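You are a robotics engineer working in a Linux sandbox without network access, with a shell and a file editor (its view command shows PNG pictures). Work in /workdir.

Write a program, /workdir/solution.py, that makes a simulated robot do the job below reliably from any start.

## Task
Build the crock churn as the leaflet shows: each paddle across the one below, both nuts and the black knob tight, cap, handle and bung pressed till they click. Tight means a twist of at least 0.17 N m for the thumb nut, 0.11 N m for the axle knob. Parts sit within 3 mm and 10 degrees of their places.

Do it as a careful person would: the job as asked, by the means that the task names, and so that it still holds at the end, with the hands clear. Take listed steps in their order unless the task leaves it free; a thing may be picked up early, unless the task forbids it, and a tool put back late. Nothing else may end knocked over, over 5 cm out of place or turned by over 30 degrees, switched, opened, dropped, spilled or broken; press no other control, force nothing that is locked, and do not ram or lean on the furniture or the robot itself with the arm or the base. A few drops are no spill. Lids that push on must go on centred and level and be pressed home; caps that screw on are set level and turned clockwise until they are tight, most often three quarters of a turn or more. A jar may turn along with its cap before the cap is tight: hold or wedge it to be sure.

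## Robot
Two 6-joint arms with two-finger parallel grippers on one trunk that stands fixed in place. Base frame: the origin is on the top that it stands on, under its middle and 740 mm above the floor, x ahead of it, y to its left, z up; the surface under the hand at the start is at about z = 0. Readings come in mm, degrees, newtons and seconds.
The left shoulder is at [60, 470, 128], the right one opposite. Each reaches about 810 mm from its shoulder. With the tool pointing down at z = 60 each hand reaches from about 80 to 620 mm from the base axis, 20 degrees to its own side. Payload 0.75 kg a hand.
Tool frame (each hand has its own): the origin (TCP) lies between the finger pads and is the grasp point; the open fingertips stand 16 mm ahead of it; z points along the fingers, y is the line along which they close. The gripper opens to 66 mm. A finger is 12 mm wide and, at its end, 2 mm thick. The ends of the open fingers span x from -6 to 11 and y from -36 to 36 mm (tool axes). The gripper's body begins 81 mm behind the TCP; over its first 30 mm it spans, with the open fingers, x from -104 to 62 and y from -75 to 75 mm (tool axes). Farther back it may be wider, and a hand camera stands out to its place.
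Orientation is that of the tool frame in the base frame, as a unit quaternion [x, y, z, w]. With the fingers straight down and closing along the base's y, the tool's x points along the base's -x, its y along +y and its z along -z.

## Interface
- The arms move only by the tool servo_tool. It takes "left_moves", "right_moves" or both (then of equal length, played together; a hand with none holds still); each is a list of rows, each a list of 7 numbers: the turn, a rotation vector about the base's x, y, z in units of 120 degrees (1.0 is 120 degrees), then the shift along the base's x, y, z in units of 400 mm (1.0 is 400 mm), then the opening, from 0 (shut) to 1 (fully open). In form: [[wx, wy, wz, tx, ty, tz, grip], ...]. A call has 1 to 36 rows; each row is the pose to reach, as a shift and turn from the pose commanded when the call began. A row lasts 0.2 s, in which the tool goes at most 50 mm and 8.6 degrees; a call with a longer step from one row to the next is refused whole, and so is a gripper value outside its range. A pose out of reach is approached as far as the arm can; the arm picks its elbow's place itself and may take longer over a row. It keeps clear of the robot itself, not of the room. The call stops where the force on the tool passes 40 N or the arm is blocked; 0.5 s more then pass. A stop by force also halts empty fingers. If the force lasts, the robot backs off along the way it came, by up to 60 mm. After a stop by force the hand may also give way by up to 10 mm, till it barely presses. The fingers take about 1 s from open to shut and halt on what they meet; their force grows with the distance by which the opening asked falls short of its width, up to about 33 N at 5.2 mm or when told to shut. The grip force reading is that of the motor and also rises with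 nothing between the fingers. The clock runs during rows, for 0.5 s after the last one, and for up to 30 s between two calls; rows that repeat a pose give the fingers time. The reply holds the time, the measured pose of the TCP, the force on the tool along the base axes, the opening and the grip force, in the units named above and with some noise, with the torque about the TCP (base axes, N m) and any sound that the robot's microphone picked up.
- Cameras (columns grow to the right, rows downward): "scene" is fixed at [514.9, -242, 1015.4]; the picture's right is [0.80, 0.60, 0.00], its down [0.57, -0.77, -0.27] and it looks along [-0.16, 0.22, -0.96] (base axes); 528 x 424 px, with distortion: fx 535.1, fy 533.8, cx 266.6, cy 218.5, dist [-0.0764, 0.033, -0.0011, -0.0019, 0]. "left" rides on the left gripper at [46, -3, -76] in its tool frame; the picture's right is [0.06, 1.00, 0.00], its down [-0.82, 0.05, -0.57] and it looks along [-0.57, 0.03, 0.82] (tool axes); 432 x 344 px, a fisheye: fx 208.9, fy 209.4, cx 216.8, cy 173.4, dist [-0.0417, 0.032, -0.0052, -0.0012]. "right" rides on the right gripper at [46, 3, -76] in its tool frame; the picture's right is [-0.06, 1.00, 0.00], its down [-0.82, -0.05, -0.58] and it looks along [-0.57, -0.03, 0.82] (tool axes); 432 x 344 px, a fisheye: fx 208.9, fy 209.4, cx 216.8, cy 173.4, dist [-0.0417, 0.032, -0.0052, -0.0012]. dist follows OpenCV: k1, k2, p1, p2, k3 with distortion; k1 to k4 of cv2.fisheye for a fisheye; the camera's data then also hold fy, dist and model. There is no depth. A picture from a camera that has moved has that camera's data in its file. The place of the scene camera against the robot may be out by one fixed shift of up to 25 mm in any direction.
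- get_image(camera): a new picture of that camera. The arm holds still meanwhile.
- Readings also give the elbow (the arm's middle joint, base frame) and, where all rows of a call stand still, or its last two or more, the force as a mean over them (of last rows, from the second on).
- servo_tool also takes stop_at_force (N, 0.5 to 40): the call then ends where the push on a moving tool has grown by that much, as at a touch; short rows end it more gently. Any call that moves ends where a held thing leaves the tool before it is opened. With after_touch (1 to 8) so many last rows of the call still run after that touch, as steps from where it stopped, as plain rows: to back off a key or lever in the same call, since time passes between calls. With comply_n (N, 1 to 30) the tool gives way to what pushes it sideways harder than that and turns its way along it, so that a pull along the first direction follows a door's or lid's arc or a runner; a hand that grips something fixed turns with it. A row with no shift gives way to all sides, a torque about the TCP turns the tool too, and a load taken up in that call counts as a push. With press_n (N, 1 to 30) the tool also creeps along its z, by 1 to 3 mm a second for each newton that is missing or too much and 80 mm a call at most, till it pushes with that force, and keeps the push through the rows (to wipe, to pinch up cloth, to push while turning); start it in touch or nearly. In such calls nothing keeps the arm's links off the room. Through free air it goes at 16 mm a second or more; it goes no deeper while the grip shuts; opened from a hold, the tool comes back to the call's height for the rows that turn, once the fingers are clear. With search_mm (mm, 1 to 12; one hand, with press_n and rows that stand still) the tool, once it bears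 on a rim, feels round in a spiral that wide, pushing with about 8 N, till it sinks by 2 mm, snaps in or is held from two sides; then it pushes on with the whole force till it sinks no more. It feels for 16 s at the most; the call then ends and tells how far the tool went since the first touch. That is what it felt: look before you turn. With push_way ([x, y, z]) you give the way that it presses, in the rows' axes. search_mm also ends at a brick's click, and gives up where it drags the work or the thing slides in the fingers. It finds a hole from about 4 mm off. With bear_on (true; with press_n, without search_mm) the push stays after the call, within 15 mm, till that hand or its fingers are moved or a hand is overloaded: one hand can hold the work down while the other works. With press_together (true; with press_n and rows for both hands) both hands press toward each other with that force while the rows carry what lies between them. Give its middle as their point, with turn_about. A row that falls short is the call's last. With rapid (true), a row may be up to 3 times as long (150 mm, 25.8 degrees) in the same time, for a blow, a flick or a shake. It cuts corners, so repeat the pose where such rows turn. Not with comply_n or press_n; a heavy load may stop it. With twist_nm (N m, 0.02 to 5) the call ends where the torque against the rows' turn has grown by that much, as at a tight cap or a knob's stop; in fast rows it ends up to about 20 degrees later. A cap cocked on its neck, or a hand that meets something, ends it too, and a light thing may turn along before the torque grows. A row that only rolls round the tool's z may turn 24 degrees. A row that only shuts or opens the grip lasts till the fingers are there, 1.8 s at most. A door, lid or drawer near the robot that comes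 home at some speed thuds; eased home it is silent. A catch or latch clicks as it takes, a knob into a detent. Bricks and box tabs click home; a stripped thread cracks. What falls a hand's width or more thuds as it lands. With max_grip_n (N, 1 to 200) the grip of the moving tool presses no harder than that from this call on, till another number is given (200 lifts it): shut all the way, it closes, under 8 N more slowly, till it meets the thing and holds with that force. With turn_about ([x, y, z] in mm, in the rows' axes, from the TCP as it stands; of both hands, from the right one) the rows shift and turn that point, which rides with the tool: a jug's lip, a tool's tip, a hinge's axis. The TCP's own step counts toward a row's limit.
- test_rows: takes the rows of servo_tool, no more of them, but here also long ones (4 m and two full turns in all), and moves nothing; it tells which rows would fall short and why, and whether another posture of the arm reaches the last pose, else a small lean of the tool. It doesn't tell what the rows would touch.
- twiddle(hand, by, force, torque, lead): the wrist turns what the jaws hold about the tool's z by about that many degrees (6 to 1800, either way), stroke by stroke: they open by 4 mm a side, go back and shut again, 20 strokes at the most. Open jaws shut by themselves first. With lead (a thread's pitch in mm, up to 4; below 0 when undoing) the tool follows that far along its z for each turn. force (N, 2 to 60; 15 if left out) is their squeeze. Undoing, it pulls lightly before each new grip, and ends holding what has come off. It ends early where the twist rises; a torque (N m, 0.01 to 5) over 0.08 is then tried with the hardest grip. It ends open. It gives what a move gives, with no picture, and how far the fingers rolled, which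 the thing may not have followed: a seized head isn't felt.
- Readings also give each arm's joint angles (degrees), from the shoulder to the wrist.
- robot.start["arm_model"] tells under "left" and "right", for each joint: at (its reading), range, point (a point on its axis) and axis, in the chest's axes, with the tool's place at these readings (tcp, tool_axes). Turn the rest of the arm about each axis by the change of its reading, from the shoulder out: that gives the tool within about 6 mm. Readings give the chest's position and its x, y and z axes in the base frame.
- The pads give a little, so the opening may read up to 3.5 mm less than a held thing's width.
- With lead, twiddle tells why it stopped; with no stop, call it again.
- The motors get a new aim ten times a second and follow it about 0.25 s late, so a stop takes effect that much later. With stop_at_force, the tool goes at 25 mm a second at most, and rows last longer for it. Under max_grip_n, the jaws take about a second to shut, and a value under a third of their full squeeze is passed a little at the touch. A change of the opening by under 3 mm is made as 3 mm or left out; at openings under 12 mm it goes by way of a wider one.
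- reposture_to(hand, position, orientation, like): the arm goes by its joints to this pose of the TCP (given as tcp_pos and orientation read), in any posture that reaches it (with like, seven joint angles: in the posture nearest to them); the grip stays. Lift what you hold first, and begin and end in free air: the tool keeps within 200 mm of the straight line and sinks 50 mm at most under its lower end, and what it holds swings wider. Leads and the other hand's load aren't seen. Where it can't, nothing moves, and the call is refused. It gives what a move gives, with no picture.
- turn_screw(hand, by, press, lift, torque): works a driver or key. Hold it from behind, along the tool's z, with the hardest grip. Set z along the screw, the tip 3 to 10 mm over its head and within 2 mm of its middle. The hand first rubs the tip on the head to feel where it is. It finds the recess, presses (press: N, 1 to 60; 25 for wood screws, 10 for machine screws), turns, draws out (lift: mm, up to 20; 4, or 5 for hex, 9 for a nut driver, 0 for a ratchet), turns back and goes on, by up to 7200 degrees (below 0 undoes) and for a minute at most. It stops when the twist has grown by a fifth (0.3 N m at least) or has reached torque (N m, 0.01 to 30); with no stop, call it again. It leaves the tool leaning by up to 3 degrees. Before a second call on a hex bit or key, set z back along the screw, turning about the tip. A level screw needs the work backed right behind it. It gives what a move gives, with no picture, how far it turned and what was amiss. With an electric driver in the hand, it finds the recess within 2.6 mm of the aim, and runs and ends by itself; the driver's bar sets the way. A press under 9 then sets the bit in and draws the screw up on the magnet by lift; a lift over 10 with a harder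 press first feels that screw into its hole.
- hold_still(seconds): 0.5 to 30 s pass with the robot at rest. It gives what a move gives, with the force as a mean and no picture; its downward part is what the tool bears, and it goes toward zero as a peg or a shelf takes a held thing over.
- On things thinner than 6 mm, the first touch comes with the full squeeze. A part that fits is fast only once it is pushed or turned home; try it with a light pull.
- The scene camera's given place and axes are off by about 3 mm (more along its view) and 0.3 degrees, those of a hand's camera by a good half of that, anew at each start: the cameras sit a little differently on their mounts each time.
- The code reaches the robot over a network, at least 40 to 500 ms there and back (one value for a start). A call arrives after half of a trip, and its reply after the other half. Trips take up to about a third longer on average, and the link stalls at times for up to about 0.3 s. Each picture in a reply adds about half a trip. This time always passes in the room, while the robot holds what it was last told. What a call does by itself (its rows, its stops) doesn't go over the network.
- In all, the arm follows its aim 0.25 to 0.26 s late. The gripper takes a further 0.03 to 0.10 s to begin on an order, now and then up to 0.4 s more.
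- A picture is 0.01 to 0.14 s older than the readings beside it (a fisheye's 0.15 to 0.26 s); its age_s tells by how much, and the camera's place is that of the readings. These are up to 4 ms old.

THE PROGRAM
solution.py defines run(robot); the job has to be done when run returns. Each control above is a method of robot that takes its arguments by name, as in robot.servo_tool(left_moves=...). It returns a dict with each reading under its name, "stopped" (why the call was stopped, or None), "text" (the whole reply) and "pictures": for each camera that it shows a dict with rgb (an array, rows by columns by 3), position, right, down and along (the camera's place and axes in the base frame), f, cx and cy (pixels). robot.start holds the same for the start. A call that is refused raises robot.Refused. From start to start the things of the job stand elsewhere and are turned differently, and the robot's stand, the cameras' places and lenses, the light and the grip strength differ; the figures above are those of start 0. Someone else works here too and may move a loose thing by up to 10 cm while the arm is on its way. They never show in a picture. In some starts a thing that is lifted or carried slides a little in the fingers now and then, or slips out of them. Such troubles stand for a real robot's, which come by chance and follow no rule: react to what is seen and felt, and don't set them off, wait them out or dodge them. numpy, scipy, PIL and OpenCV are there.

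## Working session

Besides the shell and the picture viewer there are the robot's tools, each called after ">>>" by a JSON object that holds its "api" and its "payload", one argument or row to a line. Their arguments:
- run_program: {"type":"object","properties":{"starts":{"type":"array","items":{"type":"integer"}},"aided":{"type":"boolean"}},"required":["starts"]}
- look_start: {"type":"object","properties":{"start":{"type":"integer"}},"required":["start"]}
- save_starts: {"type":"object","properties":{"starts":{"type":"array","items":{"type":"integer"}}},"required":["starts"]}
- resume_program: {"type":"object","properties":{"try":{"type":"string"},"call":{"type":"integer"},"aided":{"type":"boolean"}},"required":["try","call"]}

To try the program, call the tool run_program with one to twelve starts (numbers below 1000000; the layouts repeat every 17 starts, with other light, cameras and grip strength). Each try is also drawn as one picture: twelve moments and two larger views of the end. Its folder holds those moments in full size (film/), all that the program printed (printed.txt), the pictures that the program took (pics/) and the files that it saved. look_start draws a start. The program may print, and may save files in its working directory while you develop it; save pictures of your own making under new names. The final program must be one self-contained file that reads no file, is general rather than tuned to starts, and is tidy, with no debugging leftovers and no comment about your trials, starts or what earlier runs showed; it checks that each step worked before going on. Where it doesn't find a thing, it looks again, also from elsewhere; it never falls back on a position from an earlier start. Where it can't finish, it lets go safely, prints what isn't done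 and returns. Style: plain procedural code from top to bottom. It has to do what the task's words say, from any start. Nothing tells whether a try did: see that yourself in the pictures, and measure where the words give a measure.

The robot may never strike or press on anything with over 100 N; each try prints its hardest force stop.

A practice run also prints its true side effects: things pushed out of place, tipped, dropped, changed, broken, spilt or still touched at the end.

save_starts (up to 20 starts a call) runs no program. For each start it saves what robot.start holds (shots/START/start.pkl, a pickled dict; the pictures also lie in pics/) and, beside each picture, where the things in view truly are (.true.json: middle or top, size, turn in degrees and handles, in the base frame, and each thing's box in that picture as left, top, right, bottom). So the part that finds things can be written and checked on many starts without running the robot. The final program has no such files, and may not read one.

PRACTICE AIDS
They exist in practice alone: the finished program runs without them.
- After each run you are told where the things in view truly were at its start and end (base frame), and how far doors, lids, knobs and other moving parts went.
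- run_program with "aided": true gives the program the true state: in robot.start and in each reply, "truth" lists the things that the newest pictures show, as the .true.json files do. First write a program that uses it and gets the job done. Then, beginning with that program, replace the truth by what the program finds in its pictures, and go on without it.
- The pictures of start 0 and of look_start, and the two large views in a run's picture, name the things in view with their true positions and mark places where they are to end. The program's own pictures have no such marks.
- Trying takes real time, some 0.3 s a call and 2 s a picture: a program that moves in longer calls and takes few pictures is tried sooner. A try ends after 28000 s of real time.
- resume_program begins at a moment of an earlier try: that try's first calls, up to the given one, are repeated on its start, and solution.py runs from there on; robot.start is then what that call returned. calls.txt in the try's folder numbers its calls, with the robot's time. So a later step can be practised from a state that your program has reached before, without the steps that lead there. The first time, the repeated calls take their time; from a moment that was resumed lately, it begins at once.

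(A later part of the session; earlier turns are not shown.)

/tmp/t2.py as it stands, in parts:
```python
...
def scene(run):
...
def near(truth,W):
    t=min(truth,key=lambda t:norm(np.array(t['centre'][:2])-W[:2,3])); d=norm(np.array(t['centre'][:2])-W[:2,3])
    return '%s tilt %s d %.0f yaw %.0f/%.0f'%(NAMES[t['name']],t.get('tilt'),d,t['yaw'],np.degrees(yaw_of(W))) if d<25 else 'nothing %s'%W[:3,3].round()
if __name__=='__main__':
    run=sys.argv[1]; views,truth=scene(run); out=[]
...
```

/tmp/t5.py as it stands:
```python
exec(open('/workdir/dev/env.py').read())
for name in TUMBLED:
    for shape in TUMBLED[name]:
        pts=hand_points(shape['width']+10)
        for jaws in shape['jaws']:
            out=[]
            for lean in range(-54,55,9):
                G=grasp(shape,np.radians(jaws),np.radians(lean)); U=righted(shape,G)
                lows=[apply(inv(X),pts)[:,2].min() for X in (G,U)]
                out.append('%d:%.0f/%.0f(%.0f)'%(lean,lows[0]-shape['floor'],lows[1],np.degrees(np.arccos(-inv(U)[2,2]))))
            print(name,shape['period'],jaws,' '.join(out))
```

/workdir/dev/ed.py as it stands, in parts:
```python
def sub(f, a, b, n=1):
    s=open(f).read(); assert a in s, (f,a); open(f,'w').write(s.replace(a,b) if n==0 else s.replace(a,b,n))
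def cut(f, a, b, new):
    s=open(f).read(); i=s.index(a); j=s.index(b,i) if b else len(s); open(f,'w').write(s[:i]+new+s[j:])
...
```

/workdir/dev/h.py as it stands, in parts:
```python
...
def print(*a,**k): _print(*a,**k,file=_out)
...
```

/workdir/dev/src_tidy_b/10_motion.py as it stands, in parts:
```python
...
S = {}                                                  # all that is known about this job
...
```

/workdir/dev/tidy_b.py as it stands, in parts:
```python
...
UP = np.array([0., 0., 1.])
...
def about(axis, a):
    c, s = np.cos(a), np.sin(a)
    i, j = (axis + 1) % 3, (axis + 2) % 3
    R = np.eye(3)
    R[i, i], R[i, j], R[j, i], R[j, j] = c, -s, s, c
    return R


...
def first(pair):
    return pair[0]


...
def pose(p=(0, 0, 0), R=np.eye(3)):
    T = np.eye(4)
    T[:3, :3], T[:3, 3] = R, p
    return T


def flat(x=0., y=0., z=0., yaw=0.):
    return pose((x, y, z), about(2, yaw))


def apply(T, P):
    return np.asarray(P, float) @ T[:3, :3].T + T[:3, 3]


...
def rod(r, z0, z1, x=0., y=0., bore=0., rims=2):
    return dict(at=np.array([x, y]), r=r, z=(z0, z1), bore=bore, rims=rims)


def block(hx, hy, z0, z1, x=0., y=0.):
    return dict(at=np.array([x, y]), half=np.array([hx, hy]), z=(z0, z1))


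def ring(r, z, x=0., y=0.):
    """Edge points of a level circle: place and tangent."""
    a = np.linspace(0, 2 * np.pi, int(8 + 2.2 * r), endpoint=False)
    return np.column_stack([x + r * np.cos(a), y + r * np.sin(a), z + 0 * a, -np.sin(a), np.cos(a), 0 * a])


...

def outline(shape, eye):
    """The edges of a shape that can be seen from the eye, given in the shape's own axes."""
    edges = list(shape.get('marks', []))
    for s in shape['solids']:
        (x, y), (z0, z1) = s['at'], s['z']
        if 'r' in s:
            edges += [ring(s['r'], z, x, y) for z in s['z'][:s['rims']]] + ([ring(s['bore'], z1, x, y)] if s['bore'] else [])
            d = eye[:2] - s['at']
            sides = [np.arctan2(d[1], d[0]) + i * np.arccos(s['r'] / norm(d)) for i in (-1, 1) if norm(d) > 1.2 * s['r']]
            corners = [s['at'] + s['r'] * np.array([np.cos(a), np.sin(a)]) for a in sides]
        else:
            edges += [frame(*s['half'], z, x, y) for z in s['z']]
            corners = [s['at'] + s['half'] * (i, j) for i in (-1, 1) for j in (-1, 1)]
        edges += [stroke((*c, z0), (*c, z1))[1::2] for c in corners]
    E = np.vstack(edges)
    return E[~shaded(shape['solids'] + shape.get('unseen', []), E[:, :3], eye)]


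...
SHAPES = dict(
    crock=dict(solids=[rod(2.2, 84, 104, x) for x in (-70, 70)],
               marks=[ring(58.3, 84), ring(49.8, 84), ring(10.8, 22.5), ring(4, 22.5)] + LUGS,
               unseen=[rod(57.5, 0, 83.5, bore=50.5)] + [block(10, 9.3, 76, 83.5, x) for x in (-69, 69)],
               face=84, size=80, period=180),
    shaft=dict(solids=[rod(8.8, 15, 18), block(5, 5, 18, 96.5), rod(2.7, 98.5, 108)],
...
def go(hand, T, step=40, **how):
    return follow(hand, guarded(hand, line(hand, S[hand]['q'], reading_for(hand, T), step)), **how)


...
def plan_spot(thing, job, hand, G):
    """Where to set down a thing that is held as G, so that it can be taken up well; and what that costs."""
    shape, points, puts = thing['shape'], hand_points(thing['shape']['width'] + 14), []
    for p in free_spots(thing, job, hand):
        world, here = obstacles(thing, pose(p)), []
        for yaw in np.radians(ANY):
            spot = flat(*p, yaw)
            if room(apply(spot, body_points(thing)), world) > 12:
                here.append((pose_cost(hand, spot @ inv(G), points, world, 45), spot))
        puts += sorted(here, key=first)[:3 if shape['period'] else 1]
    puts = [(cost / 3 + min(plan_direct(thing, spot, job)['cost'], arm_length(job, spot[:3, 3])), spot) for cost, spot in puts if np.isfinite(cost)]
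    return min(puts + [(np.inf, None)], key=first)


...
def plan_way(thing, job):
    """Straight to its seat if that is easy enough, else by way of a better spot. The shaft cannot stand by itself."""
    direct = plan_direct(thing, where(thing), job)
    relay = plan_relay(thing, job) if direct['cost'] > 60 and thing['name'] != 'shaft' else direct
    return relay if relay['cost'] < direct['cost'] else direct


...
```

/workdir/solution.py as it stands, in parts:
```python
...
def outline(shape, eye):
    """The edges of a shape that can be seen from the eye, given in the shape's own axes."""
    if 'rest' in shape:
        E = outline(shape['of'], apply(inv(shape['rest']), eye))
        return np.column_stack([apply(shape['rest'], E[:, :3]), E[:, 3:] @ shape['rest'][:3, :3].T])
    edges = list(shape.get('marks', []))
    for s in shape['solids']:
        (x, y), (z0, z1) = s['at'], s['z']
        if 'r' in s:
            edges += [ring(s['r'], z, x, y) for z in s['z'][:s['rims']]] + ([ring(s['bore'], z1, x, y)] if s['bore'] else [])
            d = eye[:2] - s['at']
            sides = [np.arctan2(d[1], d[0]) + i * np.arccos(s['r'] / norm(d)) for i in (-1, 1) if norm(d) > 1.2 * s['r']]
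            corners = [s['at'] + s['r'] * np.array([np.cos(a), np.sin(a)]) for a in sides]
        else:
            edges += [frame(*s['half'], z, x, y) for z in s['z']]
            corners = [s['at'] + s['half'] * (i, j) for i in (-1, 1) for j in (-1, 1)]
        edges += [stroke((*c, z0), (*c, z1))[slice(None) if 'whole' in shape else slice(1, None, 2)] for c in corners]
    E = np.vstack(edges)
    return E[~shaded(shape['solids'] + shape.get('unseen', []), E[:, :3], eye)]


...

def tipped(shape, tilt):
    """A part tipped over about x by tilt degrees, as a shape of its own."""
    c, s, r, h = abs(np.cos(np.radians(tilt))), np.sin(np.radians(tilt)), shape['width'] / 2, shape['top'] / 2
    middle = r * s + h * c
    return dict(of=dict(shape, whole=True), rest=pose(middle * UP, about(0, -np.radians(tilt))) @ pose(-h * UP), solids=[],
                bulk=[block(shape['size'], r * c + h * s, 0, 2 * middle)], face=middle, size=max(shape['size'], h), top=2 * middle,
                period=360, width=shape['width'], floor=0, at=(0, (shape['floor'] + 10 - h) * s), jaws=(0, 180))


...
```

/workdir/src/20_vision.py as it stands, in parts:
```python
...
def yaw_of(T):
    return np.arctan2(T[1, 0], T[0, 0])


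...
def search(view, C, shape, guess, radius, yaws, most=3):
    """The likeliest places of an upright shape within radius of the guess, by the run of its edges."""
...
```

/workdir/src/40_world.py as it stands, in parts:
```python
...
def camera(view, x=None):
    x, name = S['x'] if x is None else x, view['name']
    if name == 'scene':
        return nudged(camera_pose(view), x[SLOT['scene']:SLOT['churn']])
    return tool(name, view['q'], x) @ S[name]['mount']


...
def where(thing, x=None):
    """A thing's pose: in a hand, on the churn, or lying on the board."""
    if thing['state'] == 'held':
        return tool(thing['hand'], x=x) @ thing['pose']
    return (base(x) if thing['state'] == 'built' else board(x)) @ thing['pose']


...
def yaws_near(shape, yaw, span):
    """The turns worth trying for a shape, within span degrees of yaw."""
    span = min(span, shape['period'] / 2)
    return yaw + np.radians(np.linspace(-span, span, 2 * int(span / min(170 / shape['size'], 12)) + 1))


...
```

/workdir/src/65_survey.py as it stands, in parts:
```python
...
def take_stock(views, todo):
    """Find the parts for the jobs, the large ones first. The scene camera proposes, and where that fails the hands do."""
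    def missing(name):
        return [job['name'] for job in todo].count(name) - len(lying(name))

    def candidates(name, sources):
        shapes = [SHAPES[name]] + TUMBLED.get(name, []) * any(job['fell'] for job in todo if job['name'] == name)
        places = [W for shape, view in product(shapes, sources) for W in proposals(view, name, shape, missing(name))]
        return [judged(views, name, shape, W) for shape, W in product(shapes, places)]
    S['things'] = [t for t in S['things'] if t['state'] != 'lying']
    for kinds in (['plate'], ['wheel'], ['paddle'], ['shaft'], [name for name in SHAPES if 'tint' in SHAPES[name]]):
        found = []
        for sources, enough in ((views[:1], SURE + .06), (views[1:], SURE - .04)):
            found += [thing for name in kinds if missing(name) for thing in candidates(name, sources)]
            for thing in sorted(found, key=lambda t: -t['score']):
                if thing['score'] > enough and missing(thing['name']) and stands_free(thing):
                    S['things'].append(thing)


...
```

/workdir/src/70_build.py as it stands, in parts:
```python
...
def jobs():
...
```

```bash
cd /workdir; grep -E "=====|RESULT|TROUBLE|VARIANTS|plan_way|^at |see_held|see_lying|set_jaws" runs/044_start0/trace.txt | cut -c1-200
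```

```text
===== cap [([517.0, 148.0, 17.0], 180, 172.0)]
 452.4 #23 survey VARIANTS cap@180
at [518. 151.   7.] 46.0
 452.4 #23 plan_way cap left cost 147 relay gap 40
 482.1 #26 see_lying cap True 0.77 [243.6 -82.7 0.0 | tilt 0.0 0.0 yaw 0.0]
 486.1 #29 see_lying cap True 0.73 [243.1 -82.2 0.0 | tilt 0.0 0.0 yaw 0.1]
 489.6 #31 set_jaws 0.0 -> 16.6 
 491.7 #33 see_held cap 0.75 [ 6.15  0.13 18.74] rot [ 48.2   0.1 -90. ] gap 16.6
 502.1 #36 see_held cap 0.66 [ 7.35  0.05 17.19] rot [ 49.    0.2 -90. ] gap 16.6
 507.5 #39 set_jaws 31.5 -> 31.6 
 548.6 #62 survey VARIANTS cap@90
 548.6 #62 plan_way cap left cost 100 relay gap 40
 575.8 #64 see_lying cap True 0.69 [298.7 2.4 0.0 | tilt 0.0 0.0 yaw 118.7]
 579.8 #67 see_lying cap True 0.51 [298.8 1.9 0.0 | tilt 0.0 0.0 yaw 116.4]
 585.3 #70 set_jaws 0.0 -> 16.5 
 587.5 #72 see_held cap 0.58 [13.3  -0.13 15.18] rot [ 48.4  -1.2 -91.6] gap 16.5
 592.0 #74 see_held cap 0.62 [13.12  0.12 15.54] rot [ 48.5  -0.4 -90.6] gap 16.5
 597.4 #77 set_jaws 31.5 -> 31.5 
 638.5 #100 survey VARIANTS 
 638.5 #100 plan_way cap left cost 33 
 664.6 #102 see_lying cap True 0.66 [317.2 26.0 0.0 | tilt 0.0 0.0 yaw -0.0]
 668.8 #105 see_lying cap True 0.73 [316.5 26.4 0.0 | tilt 0.0 0.0 yaw -0.1]
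 672.5 #107 set_jaws 0.0 -> 16.6 
 674.7 #109 see_held cap 0.69 [ 3.87  0.05 15.28] rot [ -0.9   0.6 105.1] gap 16.6
 677.4 #111 see_held cap 0.71 [ 3.97  0.05 14.95] rot [ -1.6   0.4 105.2] gap 16.6
 683.2 #114 set_jaws 31.5 -> 31.6 
 686.4 #116 set_jaws 31.6 -> 31.6 
RESULT cap 180 -> [([476.0, 307.0, 17.0], 0)]
===== bung [([552.0, 198.0, 22.0], 81, 49.0)]
 723.9 #140 survey VARIANTS bung@90
at [554. 201.   7.] -117.0
 723.9 #140 plan_way bung None cost inf 
 723.9 #140 plan_way bung None cost inf 
 723.9 #140 plan_way bung None cost inf 
 723.9 #140 plan_way bung None cost inf 
TROUBLE no hand can get at the bung Traceback (most recent call last):
 755.0 #141 set_jaws 65.5 -> 65.5 
RESULT bung 81 -> [([552.0, 198.0, 22.0], 81)]
===== handle [([624.0, 169.0, 19.0], 87, -84.0)]
 792.3 #165 survey VARIANTS handle@90
at [625. 172.   7.] 104.0
 792.3 #165 plan_way handle left cost 192 relay gap 40
 823.8 #167 see_lying handle True 0.52 [328.9 -142.1 0.0 | tilt 0.0 0.0 yaw 56.4]
 827.3 #170 see_lying handle True 0.48 [328.3 -142.1 0.0 | tilt 0.0 0.0 yaw 56.7]
 831.1 #172 set_jaws 0.0 -> 17.4 
 833.1 #174 see_held handle 0.63 [-21.9    0.77  41.17] rot [-38.5   1.   89.8] gap 17.4
 839.5 #176 see_held handle 0.70 [-22.1    1.02  41.5 ] rot [-38.3   1.1  90. ] gap 17.4
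 844.5 #179 set_jaws 32.0 -> 32.4 
 883.5 #203 survey VARIANTS 
 883.5 #203 plan_way handle left cost 33 
 916.3 #205 see_lying handle True 0.58 [90.5 63.4 0.0 | tilt 0.0 0.0 yaw -0.0]
 920.3 #208 see_lying handle True 0.60 [89.8 63.3 0.0 | tilt 0.0 0.0 yaw -0.0]
 924.5 #210 set_jaws 0.0 -> 15.1 
 926.6 #212 see_held handle 0.58 [ 3.96 -0.   42.48] rot [ 1.9  0.1 60. ] gap 15.1
 930.3 #214 see_held handle 0.70 [ 4.25 -0.08 41.46] rot [ 0.9 -0.  59.9] gap 15.1
 935.8 #217 set_jaws 32.0 -> 31.9 
 938.9 #219 set_jaws 31.9 -> 31.9 
RESULT handle 87 -> [([407.0, 125.0, 35.0], 0)]
===== paddle [([260.0, -153.0, 22.0], 90, -21.0), ([311.0, -181.0, 22.0], 90, 39.0)]
 977.5 #244 survey VARIANTS paddle@90 paddle@90
at [ 260. -150.    8.] -22.0
 977.5 #244 plan_way paddle right cost 88 relay gap 22
1013.8 #248 see_lying paddle True 0.62 [-151.9 -104.9 0.0 | tilt 0.0 0.0 yaw -66.6]
1018.0 #251 see_lying paddle True 0.61 [-152.1 -104.7 0.0 | tilt 0.0 0.0 yaw -66.2]
1021.9 #253 set_jaws 0.0 -> 12.2 
1024.3 #255 see_held paddle 0.55 [ 2.94 -8.58 20.97] rot [  11.5  -43.9 -179.3] gap 12.2
1030.4 #257 see_held paddle 0.72 [ 3.89 -8.26 17.36] rot [  11.7  -43.  -179.1] gap 12.2
1036.2 #260 set_jaws 26.4 -> 25.3 
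1075.9 #284 survey VARIANTS paddle@90
1075.9 #284 plan_way paddle right cost 49 
1107.7 #288 see_lying paddle True 0.69 [-33.3 -123.6 0.0 | tilt 0.0 0.0 yaw 1.2]
1111.9 #291 see_lying paddle True 0.73 [-33.1 -123.6 0.0 | tilt 0.0 0.0 yaw 1.3]
1115.7 #293 set_jaws 0.0 -> 22.5 
1118.1 #295 see_held paddle 0.72 [ 1.45  0.02 17.47] rot [   0.     0.3 -150. ] gap 22.5
1123.5 #297 see_held paddle 0.68 [ 1.26 -0.05 17.41] rot [  -1.1   -0.1 -149.7] gap 22.5
1129.6 #300 set_jaws 38.0 -> 38.5 
1132.7 #302 set_jaws 38.5 -> 38.5 
RESULT paddle 90 -> [([139.0, -247.0, 17.0], 0), ([285.0, -100.0, 17.0], 180), ([183.0, -290.0, 17.0], 0), ([311.0, -181.0, 22.0], 90)]
```

```bash
cd /workdir; python - <<'E'
exec(open('/workdir/dev/ed.py').read())
sv,rn='/workdir/src/65_survey.py','/workdir/src/80_run.py'
sub(v,'''def outline(shape, eye):
    """The edges of a shape that can be seen from the eye, given in the shape's own axes."""
    if 'rest' in shape:
        E = outline(shape['of'], apply(inv(shape['rest']), eye))
''','''def outline(shape, eye, uprights=slice(1, None, 2)):
    """The edges of a shape that can be seen from the eye, in the shape's own axes; upright ones are thinned out."""
    if 'rest' in shape:
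        E = outline(shape['of'], apply(inv(shape['rest']), eye), slice(None))
''')
sub(v,"[slice(None) if 'whole' in shape else slice(1, None, 2)]","[uprights]")
cut(sh,'\n\ndef tipped',None,'''

# A tipped part has the edges of its upright shape (of) in another resting pose (rest). Once gripped, a tumbled part
# counts as the less tipped shape then, whose axes are given by righted; its tint is judged at its spots.

def tipped(shape, tilt):
    """A part tipped over about x by tilt degrees, as a shape of its own."""
    c, s = abs(np.cos(np.radians(tilt))), np.sin(np.radians(tilt))
    r, h = shape['width'] / 2, shape['top'] / 2
    middle = r * s + h * c
    return dict(of=shape, rest=pose(middle * UP, about(0, -np.radians(tilt))) @ pose(-h * UP),
                solids=[], bulk=[block(shape['size'], r * c + h * s, 0, 2 * middle)],
                face=middle, size=max(shape['size'], h), top=2 * middle, period=360,
                width=shape['width'], floor=0, at=(0, (shape['floor'] + 10 - h) * s), jaws=(0, 180))


def tumbled(shape, tilt, back=90, **how):
    """A part as it may lie after a fall, on its side or on its head, and how far it is to be tipped back."""
    now, then = [dict(tipped(shape, a), **how) for a in (tilt, tilt - back)]
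    (*low, _), (*high, _) = shape['tint']
    now.update(then=then, righted=now['rest'] @ inv(then['rest']), tint=(low + [-9], high + [9 if tilt == 90 else -.35]))
    if tilt == 90:
        now.setdefault('spots', np.outer(np.linspace(-.3, .3, 7), (0, shape['top'], 0)) + .75 * now['top'] * UP)
    else:
        now.update(period=0, ends=[dict(width=now['width'], jaws=(a, a + 180), righted=flat(yaw=np.radians(a)) @ now['righted'])
                                   for a in (45, 90, 135)])
    return now


KNOB, CAP, NUT = [dict(SHAPES[name], marks=SHAPES[name].get('marks', []) + [ring(3.3, 0)]) for name in ('knob', 'cap', 'nut')]
HANDLE = dict(SHAPES['handle'], solids=[rod(7.9, 0, 14, rims=1), rod(7.3, 14, 32, rims=0), rod(8.4, 32, 39, rims=0), rod(9.3, 39, 47, rims=0)])
TUMBLED = dict(
    paddle=[tumbled(dict(SHAPES['paddle'], tint=HANDLE['tint']), 90, 52, width=12.4, floor=8, at=(0, 0), jaws=(90, 270),
                    period=180, spots=np.linspace((-38, 0, 15), (38, 0, 15), 7))],
    nut=[tumbled(dict(NUT, solids=NUT['solids'] + [rod(7.5, 0, 2.3, rims=1)]), 90, 52)],
    cap=[tumbled(CAP, 90, 56), tumbled(CAP, 180)],
    knob=[tumbled(KNOB, 90, 52), tumbled(KNOB, 180)],
    handle=[tumbled(HANDLE, 90), tumbled(HANDLE, 180)],
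    bung=[tumbled(SHAPES['bung'], 90, 76)])
''')
sub(b,'''    """Straight to its seat if that is easy enough, else by way of a better spot. The shaft cannot stand by itself."""
''','''    """Straight to its seat if that is easy enough, else by way of a better spot, as a tumbled part has to go.
    The shaft cannot stand by itself."""
''')
sub(sv,'''    """Find the parts for the jobs, the large ones first. The scene camera proposes, and where that fails the hands do."""
''','''    """Find the parts for the jobs, the large ones first. The scene camera proposes, and where that fails the hands do.
    A part that may have fallen is looked for on its side and on its head too."""
''')
sub(g,'''    """Where to set down a thing that is held as G, so that it can be taken up well; and what that costs."""
''','''    """Where to set down a thing that is held as G, so that it can be taken up well; and what that costs.
    For a tipped part, all that counts is setting it down well."""
''')
E
cat src/*.py > solution.py; python -m py_compile solution.py; python -m pyflakes solution.py 2>/dev/null; wc -l solution.py; diff dev/tidy_b.py solution.py; cp solution.py dev/tidy_c.py; rm -rf dev/src_tidy_c; cp -r src dev/src_tidy_c; python /tmp/t5.py | cut -c1-120 | head -3
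```

```text
1909 solution.py
334,335c334,338
< def outline(shape, eye):
<     """The edges of a shape that can be seen from the eye, given in the shape's own axes."""
---
> def outline(shape, eye, uprights=slice(1, None, 2)):
>     """The edges of a shape that can be seen from the eye, in the shape's own axes; upright ones are thinned out."""
>     if 'rest' in shape:
>         E = outline(shape['of'], apply(inv(shape['rest']), eye), slice(None))
>         return np.column_stack([apply(shape['rest'], E[:, :3]), E[:, 3:] @ shape['rest'][:3, :3].T])
347c350
<         edges += [stroke((*c, z0), (*c, z1))[1::2] for c in corners]
---
>         edges += [stroke((*c, z0), (*c, z1))[uprights] for c in corners]
496a500,538
> # A tipped part has the edges of its upright shape (of) in another resting pose (rest). Once gripped, a tumbled part
> # counts as the less tipped shape then, whose axes are given by righted; its tint is judged at its spots.
> 
> def tipped(shape, tilt):
>     """A part tipped over about x by tilt degrees, as a shape of its own."""
>     c, s = abs(np.cos(np.radians(tilt))), np.sin(np.radians(tilt))
>     r, h = shape['width'] / 2, shape['top'] / 2
>     middle = r * s + h * c
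>     return dict(of=shape, rest=pose(middle * UP, about(0, -np.radians(tilt))) @ pose(-h * UP),
>                 solids=[], bulk=[block(shape['size'], r * c + h * s, 0, 2 * middle)],
>                 face=middle, size=max(shape['size'], h), top=2 * middle, period=360,
>                 width=shape['width'], floor=0, at=(0, (shape['floor'] + 10 - h) * s), jaws=(0, 180))
> 
> 
> def tumbled(shape, tilt, back=90, **how):
>     """A part as it may lie after a fall, on its side or on its head, and how far it is to be tipped back."""
>     now, then = [dict(tipped(shape, a), **how) for a in (tilt, tilt - back)]
>     (*low, _), (*high, _) = shape['tint']
>     now.update(then=then, righted=now['rest'] @ inv(then['rest']), tint=(low + [-9], high + [9 if tilt == 90 else -.35]))
>     if tilt == 90:
>         now.setdefault('spots', np.outer(np.linspace(-.3, .3, 7), (0, shape['top'], 0)) + .75 * now['top'] * UP)
>     else:
>         now.update(period=0, ends=[dict(width=now['width'], jaws=(a, a + 180), righted=flat(yaw=np.radians(a)) @ now['righted'])
>                                    for a in (45, 90, 135)])
>     return now
> 
> 
> KNOB, CAP, NUT = [dict(SHAPES[name], marks=SHAPES[name].get('marks', []) + [ring(3.3, 0)]) for name in ('knob', 'cap', 'nut')]
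> HANDLE = dict(SHAPES['handle'], solids=[rod(7.9, 0, 14, rims=1), rod(7.3, 14, 32, rims=0), rod(8.4, 32, 39, rims=0), rod(9.3, 39, 47, rims=0)])
> TUMBLED = dict(
>     paddle=[tumbled(dict(SHAPES['paddle'], tint=HANDLE['tint']), 90, 52, width=12.4, floor=8, at=(0, 0), jaws=(90, 270),
>                     period=180, spots=np.linspace((-38, 0, 15), (38, 0, 15), 7))],
>     nut=[tumbled(dict(NUT, solids=NUT['solids'] + [rod(7.5, 0, 2.3, rims=1)]), 90, 52)],
>     cap=[tumbled(CAP, 90, 56), tumbled(CAP, 180)],
>     knob=[tumbled(KNOB, 90, 52), tumbled(KNOB, 180)],
>     handle=[tumbled(HANDLE, 90), tumbled(HANDLE, 180)],
>     bung=[tumbled(SHAPES['bung'], 90, 76)])
> 
> 
650,651c692,694
<     for _, T in search(view, camera(view), shape, W, radius, yaws_near(shape, yaw_of(W), span)):
<         thing['pose'] = flat(T[0, 3], T[1, 3], was[2, 3], yaw_of(T))
---
>     ends = (0, np.pi) if 'spots' in shape and span > 90 else (0,)
>     for (_, T), end in product(search(view, camera(view), shape, W, radius, yaws_near(shape, yaw_of(W), span)), ends):
>         thing['pose'] = flat(T[0, 3], T[1, 3], was[2, 3], yaw_of(T) + end)
964a1008,1012
> def righted(shape, G):
>     """A grasp of a tumbled part, as one of the shape that it is to be set down as."""
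>     return G @ shape.get('righted', np.eye(4))
> 
> 
974c1022,1023
<         if not can_reach(hand, raised(T, falls[-1])) or apply(inv(G), points)[:, 2].min() < shape['floor'] + 1:
---
>         lows = [apply(inv(U), points)[:, 2].min() for U in (G, righted(shape, G))]
>         if lows[0] < shape['floor'] + 1 or lows[1] < -1 or not can_reach(hand, raised(T, falls[-1])):
1026c1075,1076
<     """Where to set down a thing that is held as G, so that it can be taken up well; and what that costs."""
---
>     """Where to set down a thing that is held as G, so that it can be taken up well; and what that costs.
>     For a tipped part, all that counts is setting it down well."""
1035c1085,1087
<     puts = [(cost / 3 + min(plan_direct(thing, spot, job)['cost'], arm_length(job, spot[:3, 3])), spot) for cost, spot in puts if np.isfinite(cost)]
---
>     if 'rest' not in shape:
>         puts = [(cost / 3 + min(plan_direct(thing, spot, job)['cost'], arm_length(job, spot[:3, 3])), spot)
>                 for cost, spot in puts if np.isfinite(cost)]
1062c1114
<                 cost, spot = plan_spot(thing, job, hand, turned_free(shape, G))
---
>                 cost, spot = plan_spot(thing, job, hand, righted(shape, turned_free(shape, G)))
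1131c1183
<     thing.update(state='held', hand=hand, shape=shape, origin=where(thing), pose=turned_free(shape, G))
---
>     thing.update(state='held', hand=hand, shape=shape.get('then', shape), origin=where(thing), pose=righted(shape, turned_free(shape, G)))
1173,1174c1225,1228
<     W = where(thing)
<     let_go(thing, 'lying', flat(W[0, 3], W[1, 3], spot[2, 3], yaw_of(W)), thing['shape']['width'] + 14)
---
>     W, shape = where(thing), thing['shape']
>     let_go(thing, 'lying', flat(W[0, 3], W[1, 3], spot[2, 3], yaw_of(W)), shape['width'] + 14)
>     if 'rest' in shape:
>         go(hand, tool(hand) @ flat(z=-25), 10, learn=False)
1294c1348
<     P = np.vstack([shape['top'] * UP, ring(.55 * shape['size'], shape['top'])[:, :3]])
---
>     P = shape.get('spots', np.vstack([shape['top'] * UP, ring(.55 * shape['size'], shape['top'])[:, :3]]))
1301c1355
< def judged(views, name, W):
---
> def judged(views, name, shape, W):
1304c1358
<     thing, shape = new_thing(name, inv(board()) @ W), SHAPES[name]
---
>     thing = dict(new_thing(name, inv(board()) @ W), shape=shape)
1328c1382
< def proposals(view, name, count):
---
> def proposals(view, name, shape, count):
1336c1390
<     return [T for W, half in areas for T in likeliest(view, SHAPES[name], W, half, 180, count + (4 if view['name'] == 'scene' else 1))]
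---
>     return [T for W, half in areas for T in likeliest(view, shape, W, half, 180, count + (4 if view['name'] == 'scene' else 1))]
1339,1340c1393,1395
< def take_stock(views, wanted):
<     """Find the wanted things, the large ones first. The scene camera proposes, and where that fails the hands do."""
---
> def take_stock(views, todo):
>     """Find the parts for the jobs, the large ones first. The scene camera proposes, and where that fails the hands do.
>     A part that may have fallen is looked for on its side and on its head too."""
1342c1397,1402
<         return wanted.count(name) - len(lying(name))
---
>         return [job['name'] for job in todo].count(name) - len(lying(name))
> 
>     def candidates(name, sources):
>         shapes = [SHAPES[name]] + TUMBLED.get(name, []) * any(job['fell'] for job in todo if job['name'] == name)
>         places = [W for shape, view in product(shapes, sources) for W in proposals(view, name, shape, missing(name))]
>         return [judged(views, name, shape, W) for shape, W in product(shapes, places)]
1347,1348c1407
<             found += [judged(views, name, W) for name in kinds if missing(name)
<                       for view in sources for W in proposals(view, name, missing(name))]
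---
>             found += [thing for name in kinds if missing(name) for thing in candidates(name, sources)]
1366c1425
<     take_stock(views, [job['name'] for job in todo])
---
>     take_stock(views, todo)
1383c1442
<     return dict(locals(), costs={}, thing=None, turn=0., fall=0, finished=False)
---
>     return dict(locals(), costs={}, thing=None, turn=0., fall=0, fell=False, finished=False)
1400c1459,1460
<     """Straight to its seat if that is easy enough, else by way of a better spot. The shaft cannot stand by itself."""
---
>     """Straight to its seat if that is easy enough, else by way of a better spot, as a tumbled part has to go.
>     The shaft cannot stand by itself."""
1401a1462,1463
>     if 'then' in thing['shape']:
>         return plan_relay(thing, job)
1418c1480
< def fetch(job):
---
> def fetch(job, todo):
1427a1490,1491
>             if 'then' in way['shape']:
>                 survey(todo)
1761a1826
>     job['fell'] |= doubt_arms or (hand is not None and not was_held)
1791c1856
<         fetch(job)
---
>         fetch(job, todo)
paddle 180 90 -54:-22/-37(69) -45:-0/-24(64) -36:3/-10(60) -27:3/-4(57) -18:3/-0(54) -9:2/0(53) 0:2/0(52) 9:2/0(53) 18:2
paddle 180 270 -54:-22/-37(69) -45:-0/-24(64) -36:3/-10(60) -27:3/-4(57) -18:3/-0(54) -9:2/0(53) 0:2/0(52) 9:2/0(53) 18:
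nut 360 0 -54:-22/-113(106) -45:-0/-102(97) -36:3/-89(88) -27:3/-73(79) -18:3/-55(70) -9:2/-36(61) 0:2/-15(52) 9:2/6(43)
```

```bash
cd /workdir; python - <<'E'
exec(open('/workdir/dev/ed.py').read())
sv,rn='/workdir/src/65_survey.py','/workdir/src/80_run.py'
sub(b,"fell=False","dropped=False"); sub(sv,"job['fell']","job['dropped']"); sub(rn,"job['fell']","job['dropped']"); sub('/workdir/dev/y.py',"job['fell']","job['dropped']")
sub(w,"""    ends = (0, np.pi) if 'spots' in shape and span > 90 else (0,)
    for (_, T), end in product(search(view, camera(view), shape, W, radius, yaws_near(shape, yaw_of(W), span)), ends):
        thing['pose'] = flat(T[0, 3], T[1, 3], was[2, 3], yaw_of(T) + end)
""","""    flips = (0, np.pi) if 'spots' in shape and span > 90 else (0,)
    for (_, T), flip in product(search(view, camera(view), shape, W, radius, yaws_near(shape, yaw_of(W), span)), flips):
        thing['pose'] = flat(T[0, 3], T[1, 3], was[2, 3], yaw_of(T) + flip)
""")
E
cat > /tmp/t9.py <<'E'
src=open('/tmp/t2.py').read(); exec(src[:src.index("if __name__")])
for run in sys.argv[1:]:
    views,truth=scene(run); todo=[j for j in jobs() if j['name'] not in('shaft',)]
    for j in todo: j['dropped']=True
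    t0=time.time(); take_stock(views,todo)
    print(run,'%.0fs'%(time.time()-t0))
    for t in S['things']:
        if t['state']=='lying':
            sh_=t['shape']; tilt=round(np.degrees(np.arccos(np.clip(sh_['rest'][2,2],-1,1)))) if 'rest' in sh_ else 0
            print('   ',t['name'],tilt,'%.2f'%t['score'],'<-',near(truth,where(t)),flush=True)
E
export OMP_NUM_THREADS=1 OPENBLAS_NUM_THREADS=1; (timeout 560 python /tmp/t9.py 042_start17 042_start3 042_start0 > /tmp/o1 2>&1 & timeout 560 python /tmp/t9.py 042_start1 042_start2 042_start5 > /tmp/o2 2>&1; wait); cat /tmp/o1 /tmp/o2 | cut -c1-70
```

```text
042_start17 81s
    plate 0 0.76 <- nothing [  99. -117.   20.]
    wheel 0 0.76 <- wheel tilt 0 d 2 yaw 46/44
    paddle 0 0.89 <- paddle tilt 0 d 4 yaw 46/46
    paddle 0 0.85 <- paddle tilt 0 d 3 yaw 42/42
    paddle 0 0.81 <- paddle tilt 0 d 4 yaw 46/46
    paddle 0 0.81 <- paddle tilt 0 d 2 yaw 26/26
    knob 90 0.77 <- knob tilt 87 d 2 yaw -161/19
    cap 0 0.75 <- cap tilt 0 d 2 yaw -127/-86
    handle 90 0.70 <- handle tilt 87 d 0 yaw -72/-69
    pinion 0 0.66 <- pinion tilt 0 d 2 yaw 26/-47
    nut 90 0.74 <- nut tilt 90 d 6 yaw -174/-171
    nut 90 0.61 <- bung tilt 90 d 6 yaw 176/168
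042_start3 164s
    plate 0 0.76 <- nothing [ 454. -244.   21.]
    wheel 0 0.49 <- paddle tilt 0 d 20 yaw 117/-150
    paddle 0 0.89 <- paddle tilt 0 d 8 yaw 109/-71
    paddle 0 0.89 <- paddle tilt 0 d 9 yaw 134/-45
    paddle 0 0.88 <- paddle tilt 0 d 9 yaw 134/-45
    knob 0 0.77 <- knob tilt 0 d 9 yaw 99/-45
    nut 0 0.76 <- nut tilt 0 d 9 yaw -164/-46
    nut 90 0.65 <- nut tilt 90 d 9 yaw -171/9
    pinion 0 0.64 <- pinion tilt 0 d 8 yaw 94/95
    handle 90 0.64 <- handle tilt 87 d 11 yaw 102/109
    cap 180 0.76 <- cap tilt 180 d 8 yaw 12/0
042_start0 65s
    plate 0 0.74 <- nothing [ 100. -117.   19.]
    wheel 0 0.82 <- wheel tilt 0 d 3 yaw 26/26
    paddle 0 0.87 <- paddle tilt 0 d 3 yaw 46/46
    paddle 0 0.82 <- paddle tilt 0 d 4 yaw 46/46
    paddle 90 0.69 <- paddle tilt 90 d 3 yaw -21/-22
    paddle 90 0.62 <- paddle tilt 90 d 3 yaw 39/41
    nut 0 0.81 <- nut tilt 0 d 2 yaw -75/46
    nut 0 0.80 <- nut tilt 0 d 3 yaw 170/46
    cap 180 0.75 <- cap tilt 180 d 3 yaw 172/46
    knob 0 0.74 <- knob tilt 0 d 4 yaw 150/46
    handle 90 0.71 <- handle tilt 87 d 3 yaw -84/105
    pinion 0 0.66 <- pinion tilt 0 d 1 yaw -177/-71
    bung 90 0.62 <- bung tilt 80 d 3 yaw 49/-126
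042_start1 138s
    plate 0 0.70 <- nothing [ 474. -248.   21.]
    wheel 0 0.75 <- wheel tilt 0 d 6 yaw 33/34
    paddle 0 0.84 <- paddle tilt 0 d 5 yaw 135/-45
    paddle 0 0.81 <- paddle tilt 0 d 6 yaw 135/-45
    paddle 0 0.80 <- paddle tilt 0 d 5 yaw 135/-46
    paddle 0 0.79 <- paddle tilt 180 d 5 yaw 10/10
    nut 0 0.79 <- nut tilt 0 d 4 yaw 167/-45
    cap 0 0.72 <- cap tilt 0 d 5 yaw 108/-45
    pinion 0 0.68 <- pinion tilt 0 d 4 yaw 136/-45
    bung 0 0.72 <- bung tilt 0 d 7 yaw 144/0
    nut 0 0.72 <- knob tilt 180 d 6 yaw 71/108
    handle 90 0.62 <- handle tilt 87 d 6 yaw -175/13
    knob 90 0.50 <- nothing [ 394. -266.    9.]
042_start2 165s
    plate 0 0.71 <- nothing [ 468. -251.   21.]
    paddle 0 0.86 <- paddle tilt 0 d 5 yaw 134/-46
    paddle 0 0.86 <- paddle tilt 0 d 5 yaw -27/-27
    paddle 0 0.85 <- paddle tilt 0 d 6 yaw 134/-46
    paddle 90 0.53 <- nothing [ 268. -147.    9.]
    nut 0 0.83 <- nut tilt 0 d 3 yaw 137/-46
    nut 0 0.73 <- nut tilt 180 d 1 yaw -19/-46
    cap 0 0.70 <- cap tilt 0 d 3 yaw 111/-46
    handle 90 0.68 <- handle tilt 87 d 5 yaw 137/-42
    pinion 0 0.68 <- pinion tilt 180 d 2 yaw 47/-133
    knob 0 0.73 <- knob tilt 0 d 3 yaw 159/48
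    bung 90 0.65 <- bung tilt 90 d 3 yaw -142/36
042_start5 201s
    plate 0 0.76 <- nothing [ 467. -248.   21.]
    wheel 0 0.47 <- paddle tilt 0 d 14 yaw 135/-25
    paddle 0 0.89 <- paddle tilt 0 d 5 yaw 135/-45
    paddle 0 0.87 <- paddle tilt 0 d 5 yaw 135/-45
    paddle 90 0.66 <- paddle tilt 90 d 5 yaw 142/-34
    paddle 0 0.47 <- nothing [ 382. -265.    9.]
    nut 0 0.80 <- nut tilt 180 d 4 yaw -81/-45
    knob 90 0.78 <- knob tilt 87 d 3 yaw 81/73
    nut 0 0.77 <- nut tilt 0 d 5 yaw 135/-45
    pinion 0 0.66 <- pinion tilt 0 d 5 yaw 139/-41
    cap 180 0.76 <- cap tilt 180 d 5 yaw 15/0
    handle 90 0.65 <- handle tilt 87 d 3 yaw -172/13
    bung 90 0.53 <- bung tilt 90 d 3 yaw 174/99
```

```bash
cd /workdir; cat src/*.py > solution.py; python -m py_compile solution.py && cp solution.py dev/tidy_c.py && rm -rf dev/src_tidy_c && cp -r src dev/src_tidy_c; grep -nE "open\(|pickle|truth|import " solution.py
```

```text
1:from itertools import product
3:import numpy as np
4:from numpy.linalg import inv
5:import cv2
6:from scipy.spatial.transform import Rotation
```

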